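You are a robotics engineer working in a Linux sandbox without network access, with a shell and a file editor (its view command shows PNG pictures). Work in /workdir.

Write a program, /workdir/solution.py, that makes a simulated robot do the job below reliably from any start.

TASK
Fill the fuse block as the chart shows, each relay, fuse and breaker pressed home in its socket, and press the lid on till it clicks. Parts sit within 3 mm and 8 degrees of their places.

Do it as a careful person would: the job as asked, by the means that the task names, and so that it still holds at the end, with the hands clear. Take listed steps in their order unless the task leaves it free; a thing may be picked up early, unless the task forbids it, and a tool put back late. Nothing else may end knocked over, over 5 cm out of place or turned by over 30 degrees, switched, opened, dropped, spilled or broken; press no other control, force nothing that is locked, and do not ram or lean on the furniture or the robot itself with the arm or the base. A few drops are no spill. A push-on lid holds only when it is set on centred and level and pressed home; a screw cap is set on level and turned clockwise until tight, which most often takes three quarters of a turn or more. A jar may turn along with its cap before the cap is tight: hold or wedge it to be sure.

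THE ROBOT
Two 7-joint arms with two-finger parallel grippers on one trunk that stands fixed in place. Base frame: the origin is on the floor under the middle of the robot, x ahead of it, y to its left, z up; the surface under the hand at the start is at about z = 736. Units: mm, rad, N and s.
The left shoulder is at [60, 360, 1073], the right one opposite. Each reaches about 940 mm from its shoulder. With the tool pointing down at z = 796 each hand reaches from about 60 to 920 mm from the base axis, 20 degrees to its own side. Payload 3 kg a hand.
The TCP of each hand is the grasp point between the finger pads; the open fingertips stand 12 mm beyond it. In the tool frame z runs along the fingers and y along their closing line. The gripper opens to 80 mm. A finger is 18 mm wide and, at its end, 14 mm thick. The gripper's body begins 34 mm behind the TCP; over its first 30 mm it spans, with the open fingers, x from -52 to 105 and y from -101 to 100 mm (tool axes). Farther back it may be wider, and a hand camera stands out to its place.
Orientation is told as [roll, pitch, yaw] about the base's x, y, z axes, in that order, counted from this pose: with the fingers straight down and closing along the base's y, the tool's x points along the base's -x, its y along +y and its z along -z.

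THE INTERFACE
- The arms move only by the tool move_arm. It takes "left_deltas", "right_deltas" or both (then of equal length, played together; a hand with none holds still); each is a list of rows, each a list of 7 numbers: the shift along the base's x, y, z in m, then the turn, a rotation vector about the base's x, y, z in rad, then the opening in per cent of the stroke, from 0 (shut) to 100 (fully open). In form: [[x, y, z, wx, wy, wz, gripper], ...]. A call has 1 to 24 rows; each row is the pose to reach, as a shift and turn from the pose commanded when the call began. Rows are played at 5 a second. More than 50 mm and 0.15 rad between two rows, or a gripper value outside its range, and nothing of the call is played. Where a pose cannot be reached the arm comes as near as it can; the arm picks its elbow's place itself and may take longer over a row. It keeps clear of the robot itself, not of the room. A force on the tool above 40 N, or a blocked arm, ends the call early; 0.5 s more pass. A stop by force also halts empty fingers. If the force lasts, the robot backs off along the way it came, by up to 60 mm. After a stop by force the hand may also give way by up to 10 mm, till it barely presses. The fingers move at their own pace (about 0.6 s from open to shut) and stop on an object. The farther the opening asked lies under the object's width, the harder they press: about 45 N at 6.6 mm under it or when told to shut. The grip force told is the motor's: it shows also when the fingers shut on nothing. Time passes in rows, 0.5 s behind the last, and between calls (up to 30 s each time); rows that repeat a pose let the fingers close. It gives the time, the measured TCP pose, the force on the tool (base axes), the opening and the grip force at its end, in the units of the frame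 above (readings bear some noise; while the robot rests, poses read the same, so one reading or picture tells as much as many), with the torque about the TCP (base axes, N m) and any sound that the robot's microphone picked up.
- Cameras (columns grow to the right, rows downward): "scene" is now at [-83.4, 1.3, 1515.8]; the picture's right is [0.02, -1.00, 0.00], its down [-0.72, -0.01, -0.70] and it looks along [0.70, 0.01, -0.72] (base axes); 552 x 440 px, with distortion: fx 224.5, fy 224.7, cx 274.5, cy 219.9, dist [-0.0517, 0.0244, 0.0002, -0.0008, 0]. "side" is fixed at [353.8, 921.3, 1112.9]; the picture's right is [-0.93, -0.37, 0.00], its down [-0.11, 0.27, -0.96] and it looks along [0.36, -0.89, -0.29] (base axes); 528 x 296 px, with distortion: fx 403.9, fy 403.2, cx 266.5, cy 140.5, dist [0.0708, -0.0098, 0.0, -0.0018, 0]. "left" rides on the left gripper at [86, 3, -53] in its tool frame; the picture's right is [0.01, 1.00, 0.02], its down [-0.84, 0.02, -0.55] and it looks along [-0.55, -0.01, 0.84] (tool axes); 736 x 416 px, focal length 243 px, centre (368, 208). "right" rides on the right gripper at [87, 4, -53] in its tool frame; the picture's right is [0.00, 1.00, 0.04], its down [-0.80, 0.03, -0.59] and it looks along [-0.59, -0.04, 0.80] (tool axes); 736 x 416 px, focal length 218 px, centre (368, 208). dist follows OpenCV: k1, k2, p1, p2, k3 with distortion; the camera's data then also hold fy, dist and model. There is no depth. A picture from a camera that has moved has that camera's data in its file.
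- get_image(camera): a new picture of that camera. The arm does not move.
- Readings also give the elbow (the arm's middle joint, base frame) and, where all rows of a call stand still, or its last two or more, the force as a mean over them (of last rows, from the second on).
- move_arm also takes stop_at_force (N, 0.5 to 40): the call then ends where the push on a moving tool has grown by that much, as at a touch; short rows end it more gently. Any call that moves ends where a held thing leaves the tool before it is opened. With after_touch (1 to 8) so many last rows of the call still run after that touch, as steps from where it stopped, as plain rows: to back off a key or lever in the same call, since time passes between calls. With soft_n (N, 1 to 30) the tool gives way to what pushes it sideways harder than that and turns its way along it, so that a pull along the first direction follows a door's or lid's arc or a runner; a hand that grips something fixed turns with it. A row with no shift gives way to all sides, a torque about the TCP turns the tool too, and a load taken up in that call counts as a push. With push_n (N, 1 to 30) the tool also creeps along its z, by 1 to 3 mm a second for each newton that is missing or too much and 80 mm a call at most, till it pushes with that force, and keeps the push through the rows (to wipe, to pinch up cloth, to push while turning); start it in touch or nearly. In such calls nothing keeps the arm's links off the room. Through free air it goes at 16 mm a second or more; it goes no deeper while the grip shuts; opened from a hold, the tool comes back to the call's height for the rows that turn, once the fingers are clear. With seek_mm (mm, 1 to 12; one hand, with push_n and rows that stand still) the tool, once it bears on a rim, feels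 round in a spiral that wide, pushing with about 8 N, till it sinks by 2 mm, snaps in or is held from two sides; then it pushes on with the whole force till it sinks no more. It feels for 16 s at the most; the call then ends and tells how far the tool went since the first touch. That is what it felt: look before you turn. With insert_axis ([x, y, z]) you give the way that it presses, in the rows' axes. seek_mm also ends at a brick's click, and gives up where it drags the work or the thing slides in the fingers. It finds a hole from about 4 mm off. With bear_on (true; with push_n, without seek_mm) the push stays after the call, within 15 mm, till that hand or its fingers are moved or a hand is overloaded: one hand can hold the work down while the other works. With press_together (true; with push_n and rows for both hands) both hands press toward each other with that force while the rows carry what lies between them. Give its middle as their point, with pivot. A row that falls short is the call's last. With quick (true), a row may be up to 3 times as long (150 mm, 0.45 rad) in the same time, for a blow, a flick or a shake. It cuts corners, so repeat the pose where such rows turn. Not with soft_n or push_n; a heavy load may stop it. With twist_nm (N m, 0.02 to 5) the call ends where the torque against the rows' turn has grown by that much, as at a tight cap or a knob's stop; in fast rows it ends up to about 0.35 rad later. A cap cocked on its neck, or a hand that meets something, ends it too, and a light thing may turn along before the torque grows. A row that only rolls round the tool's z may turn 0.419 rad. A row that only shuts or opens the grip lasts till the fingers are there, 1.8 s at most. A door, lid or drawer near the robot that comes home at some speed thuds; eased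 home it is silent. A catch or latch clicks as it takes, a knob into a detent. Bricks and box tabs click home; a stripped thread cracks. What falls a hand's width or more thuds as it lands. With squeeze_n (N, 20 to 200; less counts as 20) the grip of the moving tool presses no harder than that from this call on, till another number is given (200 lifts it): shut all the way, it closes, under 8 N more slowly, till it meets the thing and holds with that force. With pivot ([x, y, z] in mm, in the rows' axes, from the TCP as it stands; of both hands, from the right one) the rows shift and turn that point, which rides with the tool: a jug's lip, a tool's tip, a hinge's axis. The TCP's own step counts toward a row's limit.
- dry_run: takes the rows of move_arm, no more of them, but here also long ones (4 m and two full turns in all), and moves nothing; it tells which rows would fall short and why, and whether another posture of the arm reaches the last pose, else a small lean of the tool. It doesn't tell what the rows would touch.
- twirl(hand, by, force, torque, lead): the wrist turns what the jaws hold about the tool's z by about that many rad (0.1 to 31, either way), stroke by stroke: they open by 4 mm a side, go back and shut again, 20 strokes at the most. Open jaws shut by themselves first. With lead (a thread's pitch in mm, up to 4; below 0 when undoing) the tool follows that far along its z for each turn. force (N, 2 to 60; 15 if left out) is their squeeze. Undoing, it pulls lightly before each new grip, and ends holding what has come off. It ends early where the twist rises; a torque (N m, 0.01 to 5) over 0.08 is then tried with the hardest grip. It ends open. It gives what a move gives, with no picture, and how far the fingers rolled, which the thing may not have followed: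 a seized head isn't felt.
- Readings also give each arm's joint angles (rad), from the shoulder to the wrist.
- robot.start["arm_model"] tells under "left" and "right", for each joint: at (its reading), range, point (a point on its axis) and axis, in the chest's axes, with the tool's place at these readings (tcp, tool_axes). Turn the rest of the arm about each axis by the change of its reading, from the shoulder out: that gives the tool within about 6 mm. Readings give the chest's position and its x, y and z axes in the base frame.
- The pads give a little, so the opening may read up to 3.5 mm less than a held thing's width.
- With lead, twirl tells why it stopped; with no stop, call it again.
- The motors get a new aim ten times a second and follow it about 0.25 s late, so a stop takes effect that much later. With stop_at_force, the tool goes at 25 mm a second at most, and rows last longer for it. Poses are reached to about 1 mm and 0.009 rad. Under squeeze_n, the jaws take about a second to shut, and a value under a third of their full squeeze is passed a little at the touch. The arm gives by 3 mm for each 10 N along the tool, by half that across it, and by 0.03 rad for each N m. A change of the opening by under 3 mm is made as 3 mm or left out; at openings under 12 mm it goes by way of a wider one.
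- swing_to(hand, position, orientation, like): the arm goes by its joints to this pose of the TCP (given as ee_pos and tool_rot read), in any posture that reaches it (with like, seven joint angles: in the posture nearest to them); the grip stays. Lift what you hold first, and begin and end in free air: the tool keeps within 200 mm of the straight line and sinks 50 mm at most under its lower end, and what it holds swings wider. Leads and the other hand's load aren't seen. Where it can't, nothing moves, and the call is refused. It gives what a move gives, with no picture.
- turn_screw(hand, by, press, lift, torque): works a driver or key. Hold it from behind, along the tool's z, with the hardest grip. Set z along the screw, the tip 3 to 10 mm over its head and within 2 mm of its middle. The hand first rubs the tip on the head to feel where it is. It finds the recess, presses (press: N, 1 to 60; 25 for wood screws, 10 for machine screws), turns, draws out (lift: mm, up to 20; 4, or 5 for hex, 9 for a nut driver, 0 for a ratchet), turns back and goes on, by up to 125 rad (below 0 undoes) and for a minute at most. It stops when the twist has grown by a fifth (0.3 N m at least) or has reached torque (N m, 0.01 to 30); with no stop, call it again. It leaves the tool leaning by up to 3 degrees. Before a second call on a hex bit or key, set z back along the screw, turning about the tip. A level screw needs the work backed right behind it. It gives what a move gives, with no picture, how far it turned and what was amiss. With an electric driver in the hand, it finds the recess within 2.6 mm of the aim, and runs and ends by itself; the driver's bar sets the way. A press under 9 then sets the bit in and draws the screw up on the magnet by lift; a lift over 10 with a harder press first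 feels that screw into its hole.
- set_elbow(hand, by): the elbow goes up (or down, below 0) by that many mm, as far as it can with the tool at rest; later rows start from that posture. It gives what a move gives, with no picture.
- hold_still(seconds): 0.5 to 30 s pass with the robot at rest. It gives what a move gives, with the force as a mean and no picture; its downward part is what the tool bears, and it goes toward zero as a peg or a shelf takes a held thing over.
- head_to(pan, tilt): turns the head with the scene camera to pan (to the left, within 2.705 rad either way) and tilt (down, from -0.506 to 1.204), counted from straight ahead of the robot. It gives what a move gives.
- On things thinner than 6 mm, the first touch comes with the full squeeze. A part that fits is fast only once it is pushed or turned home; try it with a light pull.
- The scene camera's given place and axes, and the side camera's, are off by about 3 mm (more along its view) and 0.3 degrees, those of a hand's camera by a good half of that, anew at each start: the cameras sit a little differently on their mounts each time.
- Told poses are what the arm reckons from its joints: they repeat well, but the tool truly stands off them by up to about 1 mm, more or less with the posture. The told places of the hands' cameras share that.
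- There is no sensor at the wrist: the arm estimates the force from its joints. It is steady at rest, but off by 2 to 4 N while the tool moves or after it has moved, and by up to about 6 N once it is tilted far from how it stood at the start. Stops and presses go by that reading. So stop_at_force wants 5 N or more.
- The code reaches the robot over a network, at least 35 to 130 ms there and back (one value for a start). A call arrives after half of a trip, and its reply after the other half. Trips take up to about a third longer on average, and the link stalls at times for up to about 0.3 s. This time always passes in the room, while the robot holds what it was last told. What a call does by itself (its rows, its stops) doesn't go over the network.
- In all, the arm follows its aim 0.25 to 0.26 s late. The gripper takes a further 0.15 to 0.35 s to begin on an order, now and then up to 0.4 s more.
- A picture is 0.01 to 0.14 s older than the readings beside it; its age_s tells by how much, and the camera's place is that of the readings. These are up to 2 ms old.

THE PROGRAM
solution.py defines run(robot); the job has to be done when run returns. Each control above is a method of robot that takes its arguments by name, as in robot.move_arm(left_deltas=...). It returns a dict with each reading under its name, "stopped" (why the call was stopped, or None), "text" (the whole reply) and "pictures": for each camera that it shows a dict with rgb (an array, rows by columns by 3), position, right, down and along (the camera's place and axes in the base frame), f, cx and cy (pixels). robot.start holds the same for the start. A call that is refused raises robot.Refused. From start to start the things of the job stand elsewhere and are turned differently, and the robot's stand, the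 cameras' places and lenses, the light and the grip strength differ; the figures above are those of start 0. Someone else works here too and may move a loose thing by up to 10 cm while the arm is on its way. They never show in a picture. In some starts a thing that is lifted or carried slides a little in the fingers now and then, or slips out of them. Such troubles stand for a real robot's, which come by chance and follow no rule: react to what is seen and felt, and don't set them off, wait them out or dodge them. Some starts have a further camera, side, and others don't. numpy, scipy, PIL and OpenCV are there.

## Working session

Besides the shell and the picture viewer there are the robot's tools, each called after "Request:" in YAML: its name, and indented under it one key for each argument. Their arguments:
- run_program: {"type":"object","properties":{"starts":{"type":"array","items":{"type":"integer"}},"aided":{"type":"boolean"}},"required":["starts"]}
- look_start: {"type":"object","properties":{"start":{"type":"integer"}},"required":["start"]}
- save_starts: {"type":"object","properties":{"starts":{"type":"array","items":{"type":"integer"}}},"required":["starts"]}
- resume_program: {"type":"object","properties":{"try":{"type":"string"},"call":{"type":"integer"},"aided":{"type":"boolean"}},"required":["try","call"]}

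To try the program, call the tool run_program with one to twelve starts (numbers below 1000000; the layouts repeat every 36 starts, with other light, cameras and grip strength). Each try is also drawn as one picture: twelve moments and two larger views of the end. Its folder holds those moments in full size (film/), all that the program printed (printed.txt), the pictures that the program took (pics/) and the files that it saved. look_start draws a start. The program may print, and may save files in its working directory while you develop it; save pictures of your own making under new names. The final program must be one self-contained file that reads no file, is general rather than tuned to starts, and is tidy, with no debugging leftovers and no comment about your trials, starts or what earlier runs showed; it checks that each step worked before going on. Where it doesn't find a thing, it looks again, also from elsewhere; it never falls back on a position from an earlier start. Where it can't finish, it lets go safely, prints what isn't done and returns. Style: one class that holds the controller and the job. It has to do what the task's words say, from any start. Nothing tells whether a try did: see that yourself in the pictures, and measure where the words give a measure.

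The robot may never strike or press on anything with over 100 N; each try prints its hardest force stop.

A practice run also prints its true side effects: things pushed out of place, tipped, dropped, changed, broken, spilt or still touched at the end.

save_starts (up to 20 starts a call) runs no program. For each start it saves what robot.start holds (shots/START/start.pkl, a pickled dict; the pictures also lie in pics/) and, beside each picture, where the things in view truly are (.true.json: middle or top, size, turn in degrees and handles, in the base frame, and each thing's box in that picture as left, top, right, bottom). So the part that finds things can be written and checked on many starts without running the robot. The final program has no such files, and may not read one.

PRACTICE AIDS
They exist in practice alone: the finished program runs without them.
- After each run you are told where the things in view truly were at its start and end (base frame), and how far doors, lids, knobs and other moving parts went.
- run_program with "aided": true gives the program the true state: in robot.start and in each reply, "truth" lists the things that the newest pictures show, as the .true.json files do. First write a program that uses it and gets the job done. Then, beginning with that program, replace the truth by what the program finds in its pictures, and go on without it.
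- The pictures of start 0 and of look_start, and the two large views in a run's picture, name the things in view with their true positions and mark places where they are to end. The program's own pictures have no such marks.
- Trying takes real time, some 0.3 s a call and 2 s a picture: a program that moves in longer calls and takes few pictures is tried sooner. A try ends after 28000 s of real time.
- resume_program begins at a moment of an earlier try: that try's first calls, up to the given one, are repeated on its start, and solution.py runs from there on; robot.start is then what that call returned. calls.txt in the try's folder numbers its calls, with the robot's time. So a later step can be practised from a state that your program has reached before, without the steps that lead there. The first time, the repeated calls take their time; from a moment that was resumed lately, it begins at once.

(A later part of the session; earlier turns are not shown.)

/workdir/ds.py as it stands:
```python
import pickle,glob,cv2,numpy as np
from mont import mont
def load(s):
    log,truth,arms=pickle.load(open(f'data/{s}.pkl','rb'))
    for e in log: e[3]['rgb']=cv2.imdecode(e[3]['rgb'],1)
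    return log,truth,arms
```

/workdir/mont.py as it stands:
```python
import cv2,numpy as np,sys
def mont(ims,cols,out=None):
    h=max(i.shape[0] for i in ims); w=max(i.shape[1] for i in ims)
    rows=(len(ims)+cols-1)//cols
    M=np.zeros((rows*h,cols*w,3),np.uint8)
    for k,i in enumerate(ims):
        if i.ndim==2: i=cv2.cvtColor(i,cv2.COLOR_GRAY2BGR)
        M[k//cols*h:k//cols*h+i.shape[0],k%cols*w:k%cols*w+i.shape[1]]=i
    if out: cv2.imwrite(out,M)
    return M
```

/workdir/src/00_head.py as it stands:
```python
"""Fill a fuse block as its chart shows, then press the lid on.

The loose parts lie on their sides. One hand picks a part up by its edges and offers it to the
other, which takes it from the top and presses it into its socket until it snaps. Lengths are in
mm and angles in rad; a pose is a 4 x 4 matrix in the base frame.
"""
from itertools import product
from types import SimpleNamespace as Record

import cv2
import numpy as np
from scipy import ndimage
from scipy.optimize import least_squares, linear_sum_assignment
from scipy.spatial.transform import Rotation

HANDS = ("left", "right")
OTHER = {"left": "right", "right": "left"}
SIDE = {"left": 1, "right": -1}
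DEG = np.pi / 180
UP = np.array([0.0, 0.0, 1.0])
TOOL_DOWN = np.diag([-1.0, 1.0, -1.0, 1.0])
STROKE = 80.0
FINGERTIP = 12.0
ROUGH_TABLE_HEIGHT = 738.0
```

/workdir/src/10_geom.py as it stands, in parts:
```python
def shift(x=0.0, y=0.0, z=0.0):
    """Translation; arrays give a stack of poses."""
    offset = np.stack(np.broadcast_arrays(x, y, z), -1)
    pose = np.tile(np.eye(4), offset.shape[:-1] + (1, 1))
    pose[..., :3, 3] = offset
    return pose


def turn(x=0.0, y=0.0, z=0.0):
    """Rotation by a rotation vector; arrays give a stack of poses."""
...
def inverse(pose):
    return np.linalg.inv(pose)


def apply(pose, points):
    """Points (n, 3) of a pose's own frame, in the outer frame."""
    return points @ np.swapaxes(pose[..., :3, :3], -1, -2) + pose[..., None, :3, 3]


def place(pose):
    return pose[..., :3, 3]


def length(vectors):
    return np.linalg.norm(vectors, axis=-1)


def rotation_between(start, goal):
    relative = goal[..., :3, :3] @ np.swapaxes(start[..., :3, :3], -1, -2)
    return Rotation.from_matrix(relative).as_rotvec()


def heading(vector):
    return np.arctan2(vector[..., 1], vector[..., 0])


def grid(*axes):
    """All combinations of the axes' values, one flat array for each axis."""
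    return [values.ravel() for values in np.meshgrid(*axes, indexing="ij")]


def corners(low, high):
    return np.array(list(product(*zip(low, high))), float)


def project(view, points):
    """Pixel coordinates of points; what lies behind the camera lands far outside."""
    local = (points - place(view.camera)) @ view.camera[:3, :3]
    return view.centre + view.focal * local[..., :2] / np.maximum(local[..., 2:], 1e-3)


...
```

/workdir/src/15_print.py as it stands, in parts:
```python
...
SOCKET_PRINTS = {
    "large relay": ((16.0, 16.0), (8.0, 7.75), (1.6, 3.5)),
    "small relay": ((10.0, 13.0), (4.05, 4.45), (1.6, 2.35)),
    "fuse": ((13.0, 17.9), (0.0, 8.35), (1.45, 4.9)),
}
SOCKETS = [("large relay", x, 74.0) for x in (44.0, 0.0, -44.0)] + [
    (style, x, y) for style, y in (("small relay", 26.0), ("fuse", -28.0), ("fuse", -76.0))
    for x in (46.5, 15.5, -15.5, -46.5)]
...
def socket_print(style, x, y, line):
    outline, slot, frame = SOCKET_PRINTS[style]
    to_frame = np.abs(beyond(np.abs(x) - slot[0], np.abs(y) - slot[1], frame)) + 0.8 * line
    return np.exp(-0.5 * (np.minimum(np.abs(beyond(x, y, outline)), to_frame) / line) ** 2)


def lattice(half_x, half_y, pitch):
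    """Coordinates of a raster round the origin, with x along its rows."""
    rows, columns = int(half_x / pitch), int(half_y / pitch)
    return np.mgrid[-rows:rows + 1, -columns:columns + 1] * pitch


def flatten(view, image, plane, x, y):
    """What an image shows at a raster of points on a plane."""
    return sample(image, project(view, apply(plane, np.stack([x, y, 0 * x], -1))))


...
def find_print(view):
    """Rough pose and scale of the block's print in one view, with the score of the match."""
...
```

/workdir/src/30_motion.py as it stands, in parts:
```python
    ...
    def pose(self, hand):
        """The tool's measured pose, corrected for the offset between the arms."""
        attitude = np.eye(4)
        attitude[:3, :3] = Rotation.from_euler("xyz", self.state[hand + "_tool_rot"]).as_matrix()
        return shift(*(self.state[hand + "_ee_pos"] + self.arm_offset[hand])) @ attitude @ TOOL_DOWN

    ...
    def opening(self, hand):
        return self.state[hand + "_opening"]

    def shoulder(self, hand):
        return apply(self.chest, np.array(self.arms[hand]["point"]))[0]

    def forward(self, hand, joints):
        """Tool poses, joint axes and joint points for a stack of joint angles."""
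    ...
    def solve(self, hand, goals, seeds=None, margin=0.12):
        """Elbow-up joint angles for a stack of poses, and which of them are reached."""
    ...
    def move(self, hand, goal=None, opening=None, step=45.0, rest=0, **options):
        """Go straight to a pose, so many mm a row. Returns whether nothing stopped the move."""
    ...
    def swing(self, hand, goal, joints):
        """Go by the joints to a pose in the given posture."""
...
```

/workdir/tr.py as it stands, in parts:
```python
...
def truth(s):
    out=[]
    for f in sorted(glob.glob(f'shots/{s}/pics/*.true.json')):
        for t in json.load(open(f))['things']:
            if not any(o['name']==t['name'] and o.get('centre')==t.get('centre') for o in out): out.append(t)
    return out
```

View /workdir/v/a.png

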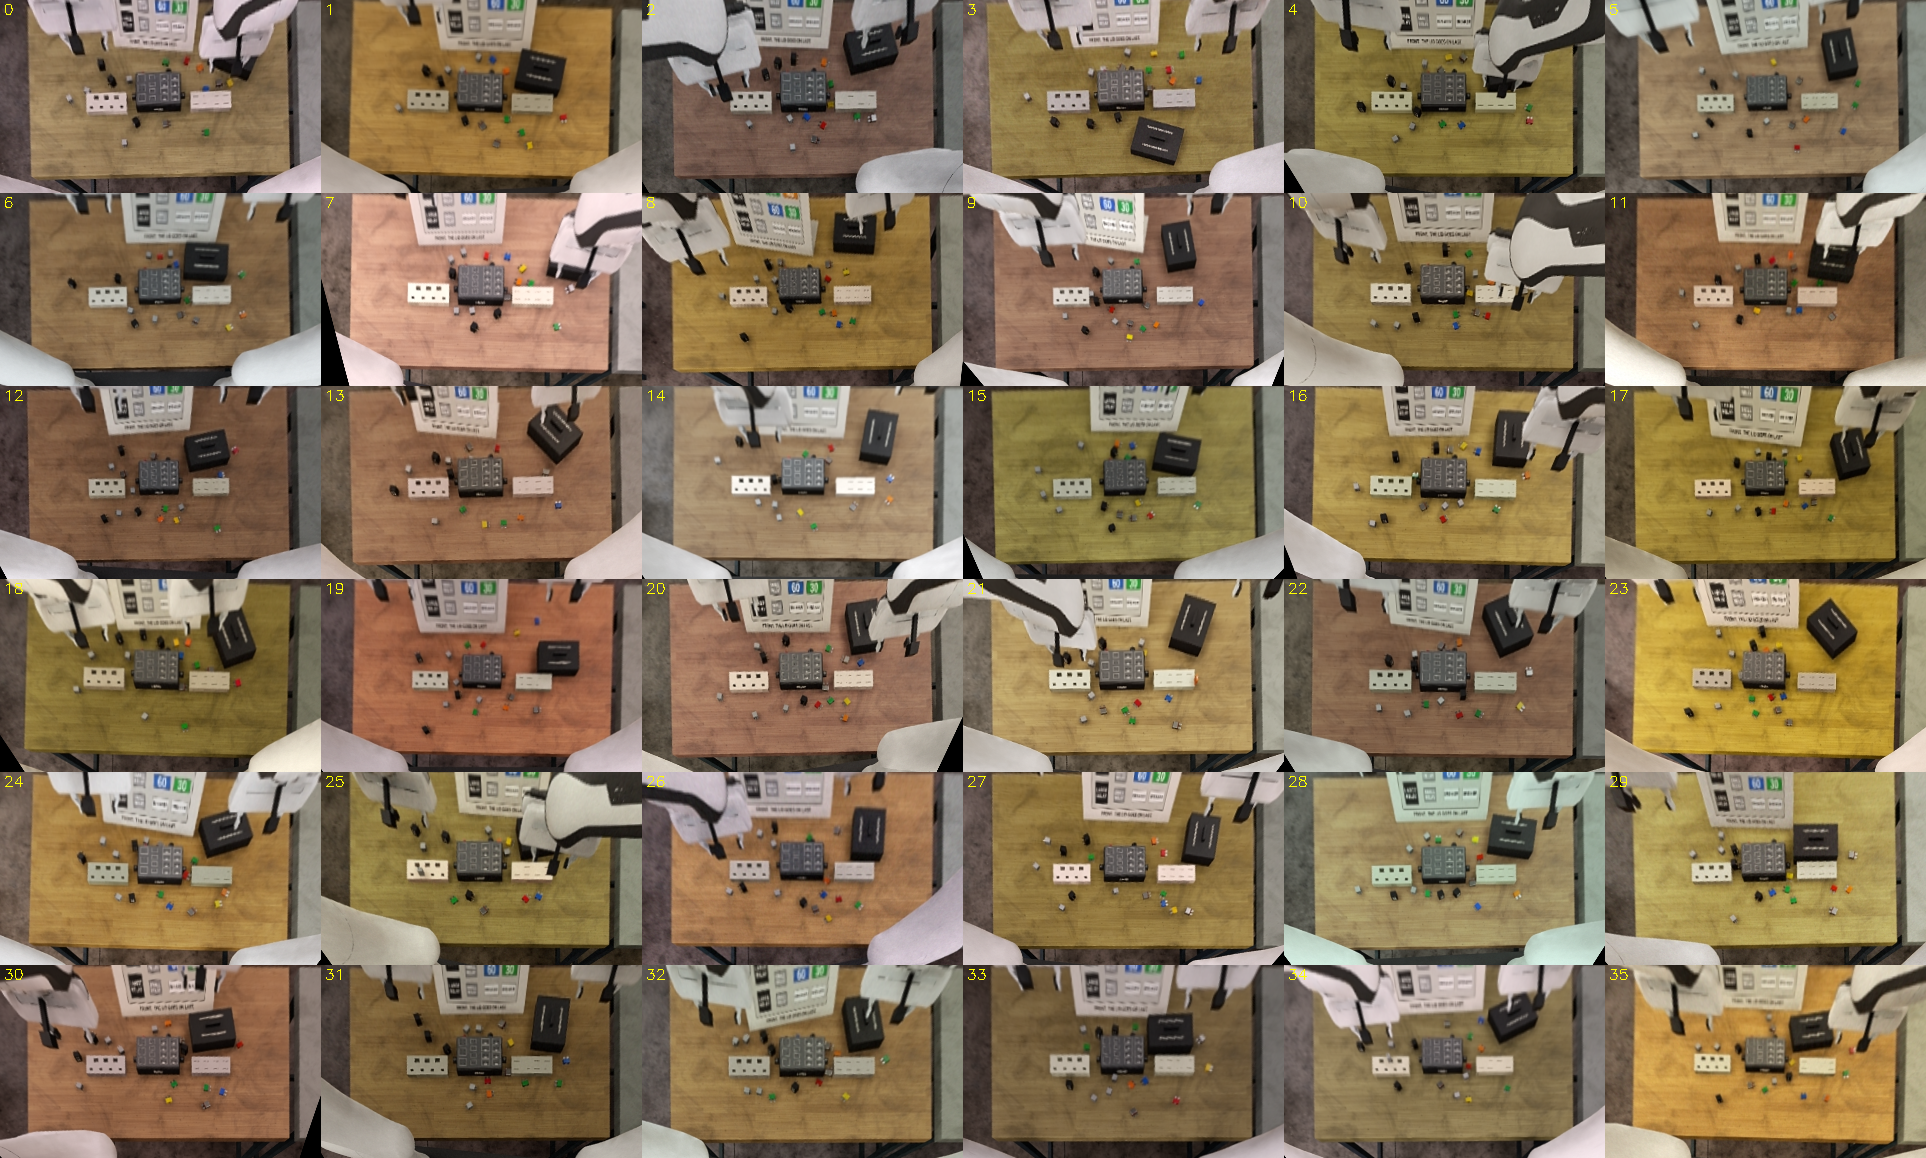

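```bash
cd /workdir && python - <<'EOF'
s=open('src/10_geom.py').read()
s=s.replace('''def corners(low, high):
    return np.array(list(product(*zip(low, high))), float)
''','''def stretch(scale):
    return np.diag([scale, scale, scale, 1.0])


def box(x, y, z):
    """The map of the cube from -1 to 1 onto a box. A side is a range, or half a centred size."""
    sides = np.array([side if np.ndim(side) else (-side, side) for side in (x, y, z)])
    return shift(*sides.mean(1)) @ np.diag([*np.ptp(sides, axis=1) / 2, 1])


def gap(first, second):
    """Distance between pairs of boxes along their best separating axis; below zero in overlap."""
    edges = np.concatenate([first[:, :3, :3], second[:, :3, :3]], 2)
    rows = np.swapaxes(edges, 1, 2)
    crossed = np.cross(rows[:, :3, None], rows[:, None, 3:]).reshape(-1, 9, 3)
    axes = unit(np.concatenate([rows, crossed + 1e-6], 1))
    apart = np.abs(axes @ (place(first) - place(second))[..., None])[..., 0]
    return (apart - np.abs(axes @ edges).sum(2)).max(1)


def clearance(bodies, obstacles, enough=30.0):
    """Least distance from the obstacles for each of a stack of bodies, all made of boxes."""
    reach = np.abs(bodies[..., None, :3, :3]).sum(-1) + np.abs(obstacles[:, :3, :3]).sum(-1)
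    gaps = (np.abs(place(bodies)[..., None, :] - place(obstacles)) - reach).max(-1)
    near = np.nonzero(gaps < enough)
    gaps[near] = gap(bodies[near[:-1]], obstacles[near[-1]])
    return gaps.min((-1, -2), initial=enough)


def hidden(eyes, points, boxes):
    """Whether any of the boxes stands in the line of sight from an eye to a point."""
    blocked = False
    for to_cube in inverse(boxes):
        start = apply(to_cube, eyes)
        way = apply(to_cube, points) - start + 1e-9
        enter = ((-np.sign(way) - start) / way).max(-1)
        leave = ((np.sign(way) - start) / way).min(-1)
        blocked |= np.maximum(enter, 0) < np.minimum(leave, 1)
    return blocked
''')
s=s.replace('''def rotation_between(''','''def unit(vectors):
    return vectors / (length(vectors)[..., None] + 1e-12)


def rotation_between(''')
open('src/10_geom.py','w').write(s)
EOF
cat >> src/15_print.py <<'EOF'


def sight_sockets(view, block, scale):
    """The sockets that a view shows near where they are expected: nominal places and pixels."""
    pitch, slack = 1 / 3, 21
    places, pixels = [], []
    for style, x, y in SOCKETS:
        half = np.ceil(SOCKET_PRINTS[style][0]) + 2.1
        plane = block @ stretch(scale) @ shift(x, y)
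        flat = flatten(view, view.grey, plane, *lattice(*half + slack * pitch, pitch))
        template = np.float32(socket_print(style, *lattice(*half, pitch), 0.6))
        scores = cv2.matchTemplate(flat, template, cv2.TM_CCOEFF_NORMED)
        if scores.max() > 0.55:
            peak = ndimage.center_of_mass(np.maximum(scores - 0.85 * scores.max(), 0))
            places.append((x, y, 0))
            pixels.append(project(view, place(plane @ shift(*np.subtract(peak, slack) * pitch))))
    return np.reshape(places, (-1, 3)), np.reshape(pixels, (-1, 2))
EOF
cat > exp/collect_mid.py <<'EOF'
import pickle
class Job:
    def __init__(self, robot):
        self.robot = robot
        self.state = robot.start
        self.arms = robot.start["arm_model"]
        self.chest = shift(*robot.start["chest position"])
        self.chest[:3, :3] = np.transpose(robot.start["chest axes"])
        self.asked_opening = dict.fromkeys(HANDS, STROKE)
        self.arm_offset = {hand: np.zeros(3) for hand in HANDS}
        self.mount_error = {hand: np.eye(4) for hand in HANDS}
        self.start_views = {hand: self.make_view(hand, robot.start["pictures"][hand]) for hand in HANDS}
        self.mount = {hand: inverse(self.pose(hand)) @ self.start_views[hand].camera for hand in HANDS}

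    def make_view(self, hand, picture):
        told = shift(*picture["position"])
        told[:3, :3] = np.transpose([picture["right"], picture["down"], picture["along"]])
        view = Record(hand=hand, told=told, focal=picture["f"], rgb=picture["rgb"],
                      centre=np.array([picture["cx"], picture["cy"]]) - 0.5,
                      grey=picture["rgb"].mean(2, dtype=np.float32))
        self.correct(view)
        return view

    def correct(self, view):
        view.camera = shift(*self.arm_offset[view.hand]) @ view.told @ self.mount_error[view.hand]

    def hand_boxes(self, hand, opening):
        x, y, z = place(self.mount[hand])
        fingers = [box(9, side * (opening / 2 + np.array(across)), along) for side in (-1, 1)
                   for across, along in (((0, 14.5), 12), ((0, 25), (-36, -12)))]
        return np.array(fingers + [
            box(22, 102, (-50, -35)), box(33, 102, (-100, -50)), box((-53, 0), 16, (-90, -49)),
            box((0, x + 26), (y - 26, y + 26), (-105, z + 3)), box(48, 48, (-280, -100))])

    def obstacles(self, hand):
        other = OTHER[hand]
        return np.concatenate([self.fixtures, self.pose(other) @ self.hand_boxes(other, STROKE)])

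    def travel(self, hand, goal, joints):
        start = self.joints(hand)
        path = self.forward(hand, np.linspace(start, joints, 30))[0]
        room = clearance(path[:, None] @ self.hand_boxes(hand, self.opening(hand)), self.obstacles(hand))
        if room.min() >= min(20, room[0] - 2, room[-1] - 2) and self.swing(hand, goal, joints):
            return True
        for end in (start, joints):
            raised = np.array([end[0], -0.05, 0, 2.25, 0, 0.94, end[6]])
            if not self.swing(hand, self.forward(hand, raised[None])[0][0], raised): print('raised refused')
        print('via', round(room.min()))
        return self.swing(hand, goal, joints)

    def go(self, hand, goals, costs, room=20):
        costs = costs + 1e3 * (clearance(goals[:, None] @ self.hand_boxes(hand, self.opening(hand)), self.obstacles(hand)) < room)
        costs = costs + 1e3 * (length(place(goals @ shift(z=-210)) - self.shoulder(hand)) > 815)
        order = np.argsort(costs)[:np.sum(costs < 1e3)]
        for first in range(0, len(order), 150):
            batch = order[first:first + 150]
            joints, reached = self.solve(hand, goals[batch])
            if reached.any():
                best = np.argmin(costs[batch] + 0.1 * np.abs(joints - self.joints(hand)).max(1) + 1e3 * ~reached)
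                return self.travel(hand, goals[batch[best]], joints[best])
        return False

    def aim(self, hand, target, distance, yaw=None, pitch=None, apart_from=None):
        directions = np.concatenate([[UP], *[(turn(z=np.arange(12) * 30 * DEG) @ turn(y=slant * DEG))[:, :3, 2] for slant in (15, 30, 45, 58)]])
        which, yaws, pitches, leans = grid(range(len(directions)), np.arange(-180, 180, 20) * DEG, np.array([-20, 0, 20]) * DEG, np.array([0, 25]) * DEG)
        bearing = heading(target - self.shoulder(hand))
        tools = turn(leans * np.sin(bearing), -leans * np.cos(bearing)) @ turn(z=yaws) @ turn(y=pitches) @ TOOL_DOWN
        cameras = tools @ self.mount[hand]
        tools = shift(*(target + distance * directions[which] - place(cameras)).T) @ tools
        sight = -(directions[which, None] @ cameras[:, :3, :3])[:, 0]
        framed = (np.abs(sight[:, 0]) < 0.45 * sight[:, 2]) & (np.abs(sight[:, 1] / sight[:, 2] + 0.25) < 0.27)
        costs = np.arccos(directions[:, 2]) + 5 * hidden(target + distance * directions, target[None], self.fixtures)
        if apart_from is not None:
            costs += 4 * np.maximum(0, 0.55 - length(directions - unit(apart_from - target)))
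        costs = costs[which] + 0.3 * leans + 0.3 * length(sight[:, :2] - (0, -0.24))
        if yaw is not None:
            costs += 2 * (1 - np.cos(yaws - yaw)) + 2 * np.abs(pitches - pitch)
        else:
            costs += 0.15 * np.abs(pitches)
        return self.go(hand, tools[framed], costs[framed])

    def calibrate(self, views):
        guesses = [find_print(view) for view in views]
        _, rough, scale = max(guesses, key=lambda guess: guess[0])
        sightings = [sight_sockets(view, *guess[1:]) for view, guess in zip(views, guesses)]
        spread = np.r_[[30] * 3, 0.1, 0.1, [1.5] * 3, ([2] * 3 + [0.004] * 3) * 2]

        def residuals(unknowns):
            values = unknowns * spread
            self.block, self.scale = rough @ shift(*values[:3]) @ turn(z=values[3]), scale + values[4]
            self.arm_offset = {hand: SIDE[hand] * values[5:8] / 2 for hand in HANDS}
            for hand, error in zip(HANDS, values[8:].reshape(2, 6)):
                self.mount_error[hand] = shift(*error[:3]) @ turn(*error[3:])
            errors = [0.5 * unknowns]
            for view, (places, pixels) in zip(views, sightings):
                self.correct(view)
                errors.append((project(view, apply(self.block, self.scale * places)) - pixels).ravel())
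            return np.concatenate(errors)

        for _ in range(2):
            r = residuals(least_squares(residuals, np.zeros(20), loss="soft_l1", f_scale=0.5).x)
            sightings = [sight_sockets(view, self.block, self.scale) for view in views]
        return [len(s[0]) for s in sightings], r[20:].std(), [round(float(g[0]), 2) for g in guesses]
EOF
cat > exp/collect_end.py <<'EOF'
def run(robot):
    np.set_printoptions(precision=2,suppress=True,linewidth=200)
    j=Job(robot); log=[]; truth={}
    def note(r):
        for t in r['truth']: truth[(t['name'],tuple(t['centre']) if 'lid' not in t['name'] else 0)]=t
    note(robot.start)
    def shot(h,tag):
        r=robot.get_image(camera=h); note(r); p=dict(r['pictures'][h]); v=j.make_view(h,p) if h!='scene' else None; p['rgb']=cv2.imencode('.png',p['rgb'])[1]
        log.append((tag,h,{k:v for k,v in j.state.items() if k not in('pictures','truth','text')},p,r['truth']))
        return v
    park=lambda h:j.go(h,(shift(380,SIDE[h]*430,980)@TOOL_DOWN)[None],np.zeros(1),room=-99)
    _,B,k=max((find_print(v) for v in j.start_views.values()),key=lambda g:g[0])
    def fix(B,k): j.fixtures=B@shift(z=-42*k)@np.array([box(600,900,(-50,0)),box(75*k,106*k,(0,41*k)),box((185,420),(-230,330),(0,140)),box((225,420),(-230,330),(140,280))])
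    fix(B,k)
    for h in sorted(HANDS,key=lambda h:-SIDE[h]*j.pose(h)[1,3]): park(h)
    views=[]
    for h in HANDS:
        bear=heading(place(B)-j.shoulder(h))
        for yaw,pitch in((70,0),(0,-20),(0,20),(-90,0),(-170,20)):
            if j.aim(h,place(B),185,yaw=bear+SIDE[h]*yaw*DEG,pitch=pitch*DEG):
                j.state=robot.hold_still(seconds=.5); views.append(shot(h,'cal'))
            else: print('no cal view')
        x=np.arange(-60,-300,-20.)
        if j.go(h,B@shift(x,60+SIDE[h]*90,200)@turn(z=-SIDE[h]*12*DEG)@turn(y=-45*DEG)@TOOL_DOWN,-x): shot(h,'chart')
        else: print('no chart view')
        for x,y in((140,130),(120,400),(-160,400),(-210,130),(-30,135)):
            if j.aim(h,place(B@shift(x,SIDE[h]*y,-35)),250,yaw=heading(B[:,0]),pitch=20*DEG): shot(h,'survey')
            else: print('no survey view')
        park(h)
    shot('scene','scene')
    print(j.calibrate(views)); B,k=j.block,j.scale; fix(B,k); tz=B[2,3]-42*k
    print(place(B),k,tz,np.mean([t['foot_top_z'][0] for t in truth.values() if 'large' in t['name']]),j.arm_offset['left']*2)
    base=j.fixtures; touch={}
    def things(): return [shift(*t['centre'][:2])@turn(z=t['yaw']*DEG)@box(*(np.array(t['size'][:2])/2 if 'lid' in t['name'] else (20,20)),t['foot_top_z']) for t in truth.values()]
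    for h in HANDS:
        j.fixtures=np.concatenate([base,[b for b,t in zip(things(),truth.values()) if 'lid' in t['name']]])
        todo=[t for t in truth.values() if (t['centre'][1]>0)==(h=='left')]
        while todo:
            t=min(todo,key=lambda t:length(t['centre']-place(j.pose(h)))); todo.remove(t); eye=None; lid='lid' in t['name']
            for n in range(2):
                if j.aim(h,np.array(t['centre'])+UP*30*lid,210 if lid else 155,apart_from=eye): eye=place(shot(h,('close',t)).camera)
                else: print('no look',t['name'],t['centre'])
        j.fixtures=np.concatenate([base,things()])
        x,y=grid(np.arange(440,560,20),np.arange(-200,201,20))
        if j.go(h,shift(x,y,tz+100)@TOOL_DOWN,np.hypot(x-480,y)+1e3*(clearance((shift(x,y,tz+12)@TOOL_DOWN)[:,None]@j.hand_boxes(h,20),j.fixtures[1:])<15)):
            j.move(h,shift(z=-80)@j.pose(h),opening=10); j.move(h,shift(z=-14)@j.pose(h),step=1,stop_at_force=7)
            touch[h]=j.state[h+'_ee_pos']; print(h,'touch',j.pose(h)[2,3]-12-tz,j.state[h+'_wrist_force'],j.state['stopped'] is not None)
            j.move(h,shift(z=100)@j.pose(h))
        park(h)
    pickle.dump((log,list(truth.values()),j.arms,touch),open('data.pkl','wb'))
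EOF
cat src/00_head.py src/10_geom.py src/15_print.py exp/collect_mid.py src/30_motion.py exp/collect_end.py > solution.py; python -c "
from solution import *
import time
class R: start=pickle.load(open('shots/10/start.pkl','rb'))
j=Job(R); print(j.mount); print(j.arms['left'])
j.fixtures=np.array([box(1000,1000,(0,738))])
j.swing=lambda h,g,q:print(g.round(2),q.round(2)) or True
t=time.time(); j.aim('right',np.array([685,285,780.]),185,yaw=2.,pitch=0.); print(time.time()-t)
"
```

```text
{'left': array([[-2.400e-03, -8.351e-01, -5.501e-01,  8.570e+01],
       [ 9.992e-01,  1.980e-02, -3.470e-02, -2.900e+00],
       [ 3.980e-02, -5.497e-01,  8.344e-01, -5.470e+01],
       [ 0.000e+00,  0.000e+00,  0.000e+00,  1.000e+00]]), 'right': array([[ 8.300e-03, -8.492e-01, -5.280e-01,  9.220e+01],
       [ 9.984e-01, -2.310e-02,  5.280e-02,  5.000e-01],
       [-5.710e-02, -5.276e-01,  8.476e-01, -5.150e+01],
       [ 0.000e+00,  0.000e+00,  0.000e+00,  1.000e+00]])}
{'at': [-0.28972, -0.23178, 0.01728, 2.5234, 0.00506, 0.84998, -0.27629], 'range': [[-2.86234, 2.86234], [-1.72788, 1.72788], [-2.86234, 2.86234], [0.10472, 3.03687], [-2.86234, 2.86234], [-0.57596, 3.12414], [-3.64774, 2.07694]], 'point': [[60.0, 360.0, 0.0], [60.0, 360.0, 0.0], [-9.6, 339.3, 307.5], [67.8, 360.8, 326.5], [397.8, 454.0, 135.1], [397.8, 454.0, 135.1], [482.5, 478.0, 28.1]], 'axis': [[0.0, 0.0, -1.0], [-0.2857, 0.9583, 0.0], [0.2202, 0.0656, -0.9732], [-0.2695, 0.963, 0.004], [-0.7228, -0.205, 0.66], [-0.2727, 0.9621, 0.0002], [0.0, -0.0002, 1.0]], 'slides': [False, False, False, False, False, False, False], 'tcp': [482.5, 478.0, -71.9], 'tool_axes': [[-1.0, 0.0001, 0.0], [0.0001, 1.0, 0.0002], [0.0, 0.0002, -1.0]]}
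[[ 7.6000e-01 -5.8000e-01  2.9000e-01  6.3023e+02]
 [-6.5000e-01 -7.0000e-01  3.0000e-01  3.1281e+02]
 [ 3.0000e-02 -4.2000e-01 -9.1000e-01  9.0945e+02]
 [ 0.0000e+00  0.0000e+00  0.0000e+00  1.0000e+00]] [ 0.87  1.21 -0.    0.69 -0.04  0.81 -1.55]
0.04169321060180664
```

Request:
run_program:
  starts: [10,2,25,23]
  aided: true

```text
start 10: the program ran to its end; ended at 215 s after 151 calls; force stops 0; side effects: none; picture: runs/013_start10/film.png
truly, at the start (base frame, mm): large relay middle [728.0, 464.0, 750.0], turned -150.0 degrees; large relay middle [503.0, 378.0, 750.0], turned -156.0 degrees; large relay middle [858.0, 304.0, 750.0], turned -74.0 degrees; small relay middle [451.0, 468.0, 743.0], turned 77.0 degrees; small relay middle [440.0, 575.0, 743.0], turned 162.0 degrees; small relay middle [788.0, 144.0, 743.0], turned -73.0 degrees; small relay middle [763.0, 644.0, 743.0], turned 177.0 degrees; red fuse middle [598.0, 47.0, 739.0], turned -4.0 degrees; green fuse middle [873.0, 191.0, 739.0], turned 135.0 degrees; blue fuse middle [520.0, 180.0, 739.0], turned -145.0 degrees; circuit breaker middle [760.0, -108.0, 741.0], turned -69.0 degrees; yellow fuse middle [691.0, 150.0, 743.0], turned -93.0 degrees; orange fuse middle [756.0, 57.0, 739.0], turned -87.0 degrees; green fuse middle [574.0, 191.0, 739.0], turned -154.0 degrees; circuit breaker middle [601.0, 103.0, 741.0], turned 2.0 degrees; fuse block lid middle [891.0, -23.0, 764.0], turned 88.0 degrees
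truly, at the end (base frame, mm): large relay middle [728.0, 464.0, 750.0], turned -150.0 degrees; large relay middle [503.0, 378.0, 750.0], turned -156.0 degrees; large relay middle [858.0, 304.0, 750.0], turned -74.0 degrees; small relay middle [451.0, 468.0, 743.0], turned 77.0 degrees; small relay middle [440.0, 575.0, 743.0], turned 162.0 degrees; small relay middle [788.0, 144.0, 743.0], turned -73.0 degrees; small relay middle [763.0, 644.0, 743.0], turned 177.0 degrees; red fuse middle [598.0, 47.0, 739.0], turned -4.0 degrees; green fuse middle [873.0, 191.0, 739.0], turned 135.0 degrees; blue fuse middle [520.0, 180.0, 739.0], turned -145.0 degrees; circuit breaker middle [760.0, -108.0, 741.0], turned -69.0 degrees; yellow fuse middle [691.0, 150.0, 743.0], turned -93.0 degrees; orange fuse middle [756.0, 57.0, 739.0], turned -87.0 degrees; green fuse middle [574.0, 191.0, 739.0], turned -154.0 degrees; circuit breaker middle [601.0, 103.0, 741.0], turned 2.0 degrees; fuse block lid middle [891.0, -23.0, 764.0], turned 88.0 degrees
([12, 7, 9, 6, 13, 11, 11, 13, 11, 15], np.float64(0.1028165603121263), [0.64, 0.67, 0.71, 0.63, 0.67, 0.46, 0.43, 0.45, 0.44, 0.48])
[685.43 283.31 778.46] 1.031650330212227 735.1354923944988 735.0 [-0.04  0.22 -0.1 ]
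via 19
via 13
via 12
via 14
via 15
via 9
via 11
via 10
via -7
left touch 0.41620155769169287 [-0.7, 1.2, 0.4] True
right touch 0.7128136533107181 [-0.3, -0.4, 0.7] True

start 2: the program ran to its end; ended at 220 s after 149 calls; force stops 0; side effects: none; picture: runs/013_start2/film.png
truly, at the start (base frame, mm): large relay middle [855.0, -164.0, 746.0], turned -38.0 degrees; large relay middle [820.0, -87.0, 746.0], turned 10.0 degrees; large relay middle [849.0, -244.0, 746.0], turned -111.0 degrees; small relay middle [600.0, 50.0, 739.0], turned 110.0 degrees; small relay middle [800.0, 154.0, 739.0], turned 161.0 degrees; small relay middle [576.0, -150.0, 739.0], turned 107.0 degrees; small relay middle [436.0, -125.0, 739.0], turned 82.0 degrees; red fuse middle [515.0, -296.0, 735.0], turned -45.0 degrees; green fuse middle [504.0, -472.0, 735.0], turned 83.0 degrees; blue fuse middle [569.0, -226.0, 735.0], turned 31.0 degrees; circuit breaker middle [481.0, -540.0, 737.0], turned -7.0 degrees; yellow fuse middle [608.0, -364.0, 735.0], turned -99.0 degrees; orange fuse middle [806.0, -389.0, 735.0], turned 150.0 degrees; green fuse middle [699.0, -382.0, 735.0], turned -2.0 degrees; circuit breaker middle [451.0, -246.0, 737.0], turned 152.0 degrees; fuse block lid middle [796.0, -607.0, 761.0], turned 90.0 degrees
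truly, at the end (base frame, mm): large relay middle [855.0, -164.0, 746.0], turned -38.0 degrees; large relay middle [820.0, -87.0, 746.0], turned 10.0 degrees; large relay middle [849.0, -244.0, 746.0], turned -111.0 degrees; small relay middle [600.0, 50.0, 739.0], turned 110.0 degrees; small relay middle [800.0, 154.0, 739.0], turned 161.0 degrees; small relay middle [576.0, -150.0, 739.0], turned 107.0 degrees; small relay middle [436.0, -125.0, 739.0], turned 82.0 degrees; red fuse middle [515.0, -296.0, 735.0], turned -45.0 degrees; green fuse middle [504.0, -472.0, 735.0], turned 83.0 degrees; blue fuse middle [569.0, -226.0, 735.0], turned 31.0 degrees; circuit breaker middle [481.0, -540.0, 737.0], turned -7.0 degrees; yellow fuse middle [608.0, -364.0, 735.0], turned -99.0 degrees; orange fuse middle [806.0, -389.0, 735.0], turned 150.0 degrees; green fuse middle [699.0, -382.0, 735.0], turned -2.0 degrees; circuit breaker middle [451.0, -246.0, 737.0], turned 152.0 degrees; fuse block lid middle [796.0, -607.0, 761.0], turned 90.0 degrees
via 8
([10, 14, 12, 12, 13, 8, 11, 14, 11, 13], np.float64(0.16094764611882742), [0.37, 0.42, 0.42, 0.5, 0.44, 0.51, 0.5, 0.54, 0.5, 0.56])
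[ 678.63 -241.93  776.84] 1.0591980191370698 732.3569240545569 731.0 [ 0.42 -0.56  0.48]
left touch -0.5158233970737456 [-0.9, -0.3, 0.1] True
via 12
via 9
via 6
via 19
via 18
via 4
via -49
right touch -0.1980247120400236 [0.2, 1.2, 2.2] True

start 25: the program ran to its end; ended at 219 s after 149 calls; force stops 0; side effects: none; picture: runs/013_start25/film.png
truly, at the start (base frame, mm): large relay middle [748.0, 608.0, 753.0], turned -21.0 degrees; large relay middle [747.0, 459.0, 753.0], turned -8.0 degrees; large relay middle [487.0, 284.0, 753.0], turned -102.0 degrees; small relay middle [673.0, 560.0, 746.0], turned 101.0 degrees; small relay middle [537.0, 533.0, 765.0], turned -74.0 degrees; small relay middle [820.0, 262.0, 746.0], turned 141.0 degrees; small relay middle [739.0, 149.0, 746.0], turned -154.0 degrees; red fuse middle [543.0, 14.0, 742.0], turned -121.0 degrees; green fuse middle [460.0, 366.0, 742.0], turned -41.0 degrees; blue fuse middle [568.0, -45.0, 742.0], turned -104.0 degrees; yellow fuse middle [795.0, 150.0, 742.0], turned 177.0 degrees; orange fuse middle [777.0, 208.0, 742.0], turned -165.0 degrees; green fuse middle [704.0, -72.0, 762.0], turned 103.0 degrees; circuit breaker middle [441.0, 205.0, 744.0], turned -131.0 degrees; fuse block lid middle [835.0, 7.0, 768.0], turned -68.0 degrees
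truly, at the end (base frame, mm): large relay middle [748.0, 608.0, 753.0], turned -21.0 degrees; large relay middle [747.0, 459.0, 753.0], turned -8.0 degrees; large relay middle [487.0, 284.0, 753.0], turned -102.0 degrees; small relay middle [673.0, 560.0, 746.0], turned 101.0 degrees; small relay middle [537.0, 533.0, 765.0], turned -74.0 degrees; small relay middle [820.0, 262.0, 746.0], turned 141.0 degrees; small relay middle [739.0, 149.0, 746.0], turned -154.0 degrees; red fuse middle [543.0, 14.0, 742.0], turned -121.0 degrees; green fuse middle [460.0, 366.0, 742.0], turned -41.0 degrees; blue fuse middle [568.0, -45.0, 742.0], turned -104.0 degrees; yellow fuse middle [795.0, 150.0, 742.0], turned 177.0 degrees; orange fuse middle [777.0, 208.0, 742.0], turned -165.0 degrees; green fuse middle [704.0, -72.0, 762.0], turned 103.0 degrees; circuit breaker middle [441.0, 205.0, 744.0], turned -131.0 degrees; fuse block lid middle [835.0, 7.0, 768.0], turned -68.0 degrees
([13, 12, 15, 12, 15, 12, 15, 14, 12, 15], np.float64(0.08740734782002185), [0.59, 0.59, 0.62, 0.58, 0.59, 0.49, 0.6, 0.59, 0.51, 0.53])
[653.95 271.44 782.36] 1.057812670932886 737.9363001761542 738.0 [ 0.58  0.27 -0.8 ]
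via 15
via 18
via 16
via 8
via -10
via -10
via 14
via 14
no look chart [1007.0, 234.0, 869.0]
no look chart [1007.0, 234.0, 869.0]
left touch 0.16240770966589935 [-0.2, 1.1, 0.1] True
right touch 1.0649919380257415 [-0.5, -0.4, 0.6] True

start 23: the program ran to its end; ended at 220 s after 149 calls; force stops 0; side effects: none; picture: runs/013_start23/film.png
truly, at the start (base frame, mm): large relay middle [822.0, 130.0, 761.0], turned 24.0 degrees; large relay middle [520.0, 473.0, 761.0], turned -166.0 degrees; large relay middle [879.0, 83.0, 761.0], turned 99.0 degrees; small relay middle [681.0, 205.0, 759.0], turned -89.0 degrees; small relay middle [544.0, 336.0, 754.0], turned 9.0 degrees; small relay middle [905.0, 292.0, 754.0], turned -88.0 degrees; small relay middle [794.0, 242.0, 754.0], turned -20.0 degrees; red fuse middle [567.0, 65.0, 751.0], turned -153.0 degrees; green fuse middle [490.0, 157.0, 751.0], turned 60.0 degrees; blue fuse middle [568.0, 10.0, 751.0], turned -74.0 degrees; circuit breaker middle [498.0, 46.0, 752.0], turned 5.0 degrees; yellow fuse middle [810.0, 4.0, 751.0], turned 87.0 degrees; orange fuse middle [792.0, 68.0, 751.0], turned 116.0 degrees; green fuse middle [563.0, 166.0, 751.0], turned 78.0 degrees; circuit breaker middle [432.0, -2.0, 752.0], turned -10.0 degrees; fuse block lid middle [848.0, -257.0, 775.0], turned 34.0 degrees
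truly, at the end (base frame, mm): large relay middle [822.0, 130.0, 761.0], turned 24.0 degrees; large relay middle [520.0, 473.0, 761.0], turned -166.0 degrees; large relay middle [879.0, 83.0, 761.0], turned 99.0 degrees; small relay middle [681.0, 205.0, 759.0], turned -89.0 degrees; small relay middle [544.0, 336.0, 754.0], turned 9.0 degrees; small relay middle [905.0, 292.0, 754.0], turned -88.0 degrees; small relay middle [794.0, 242.0, 754.0], turned -20.0 degrees; red fuse middle [567.0, 65.0, 751.0], turned -153.0 degrees; green fuse middle [490.0, 157.0, 751.0], turned 60.0 degrees; blue fuse middle [568.0, 10.0, 751.0], turned -74.0 degrees; circuit breaker middle [498.0, 46.0, 752.0], turned 5.0 degrees; yellow fuse middle [810.0, 4.0, 751.0], turned 87.0 degrees; orange fuse middle [792.0, 68.0, 751.0], turned 116.0 degrees; green fuse middle [563.0, 166.0, 751.0], turned 78.0 degrees; circuit breaker middle [432.0, -2.0, 752.0], turned -10.0 degrees; fuse block lid middle [848.0, -257.0, 775.0], turned 34.0 degrees
([13, 13, 15, 14, 15, 14, 11, 12, 13, 14], np.float64(0.19554524248521873), [0.39, 0.41, 0.4, 0.41, 0.41, 0.51, 0.48, 0.46, 0.51, 0.5])
[684.06  87.75 788.91] 0.9804372938009644 747.7299013840882 747.0 [ 0.33 -0.23 -0.45]
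via 19
via 19
via 10
via 8
via 11
via 17
via 10
left touch -0.5540353653234433 [0.8, -1.3, 2.1] True
via -7
right touch -0.005767402852939085 [0.9, -0.5, -0.2] True
```

```bash
cd /workdir && for s in 10 2 25 23; do mv runs/013_start$s/data.pkl data/$s.pkl; done; python -c "
import ds,cv2
from mont import mont
log,truth,arms,touch=ds.pickle.load(open('data/25.pkl','rb'))
print([t for t in truth if t['name'] in('chart','circuit breaker','fuse block lid')])
ims=[cv2.resize(cv2.imdecode(e[3]['rgb'],1)[:,:,::-1],None,fx=.85,fy=.85,interpolation=cv2.INTER_AREA) for e in log if e[0] in('survey','chart')]
mont(ims,3,'v/a.png')
"; sed -i 's/log,truth,arms=pickle.load(\(.*\))$/log,truth,arms=pickle.load(\1)[:3]/' ds.py
```

```text
[{'name': 'circuit breaker', 'centre': [441.0, 205.0, 744.0], 'size': [32.0, 12.0, 42.0], 'yaw': -131.0, 'tilt': 91, 'foot_top_z': [738.0, 750.0]}, {'name': 'fuse block lid', 'centre': [835.0, 7.0, 768.0], 'size': [218.0, 155.0, 59.0], 'yaw': -68.0, 'tilt': 0, 'foot_top_z': [738.0, 797.0]}, {'name': 'circuit breaker', 'centre': [739.0, 331.0, 744.0], 'size': [32.0, 12.0, 42.0], 'yaw': 8.0, 'tilt': 91, 'foot_top_z': [738.0, 750.0]}, {'name': 'chart', 'centre': [1007.0, 234.0, 869.0], 'size': [414.0, 190.0, 261.0], 'yaw': -82.0, 'tilt': 0, 'foot_top_z': [738.0, 1000.0]}]
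```

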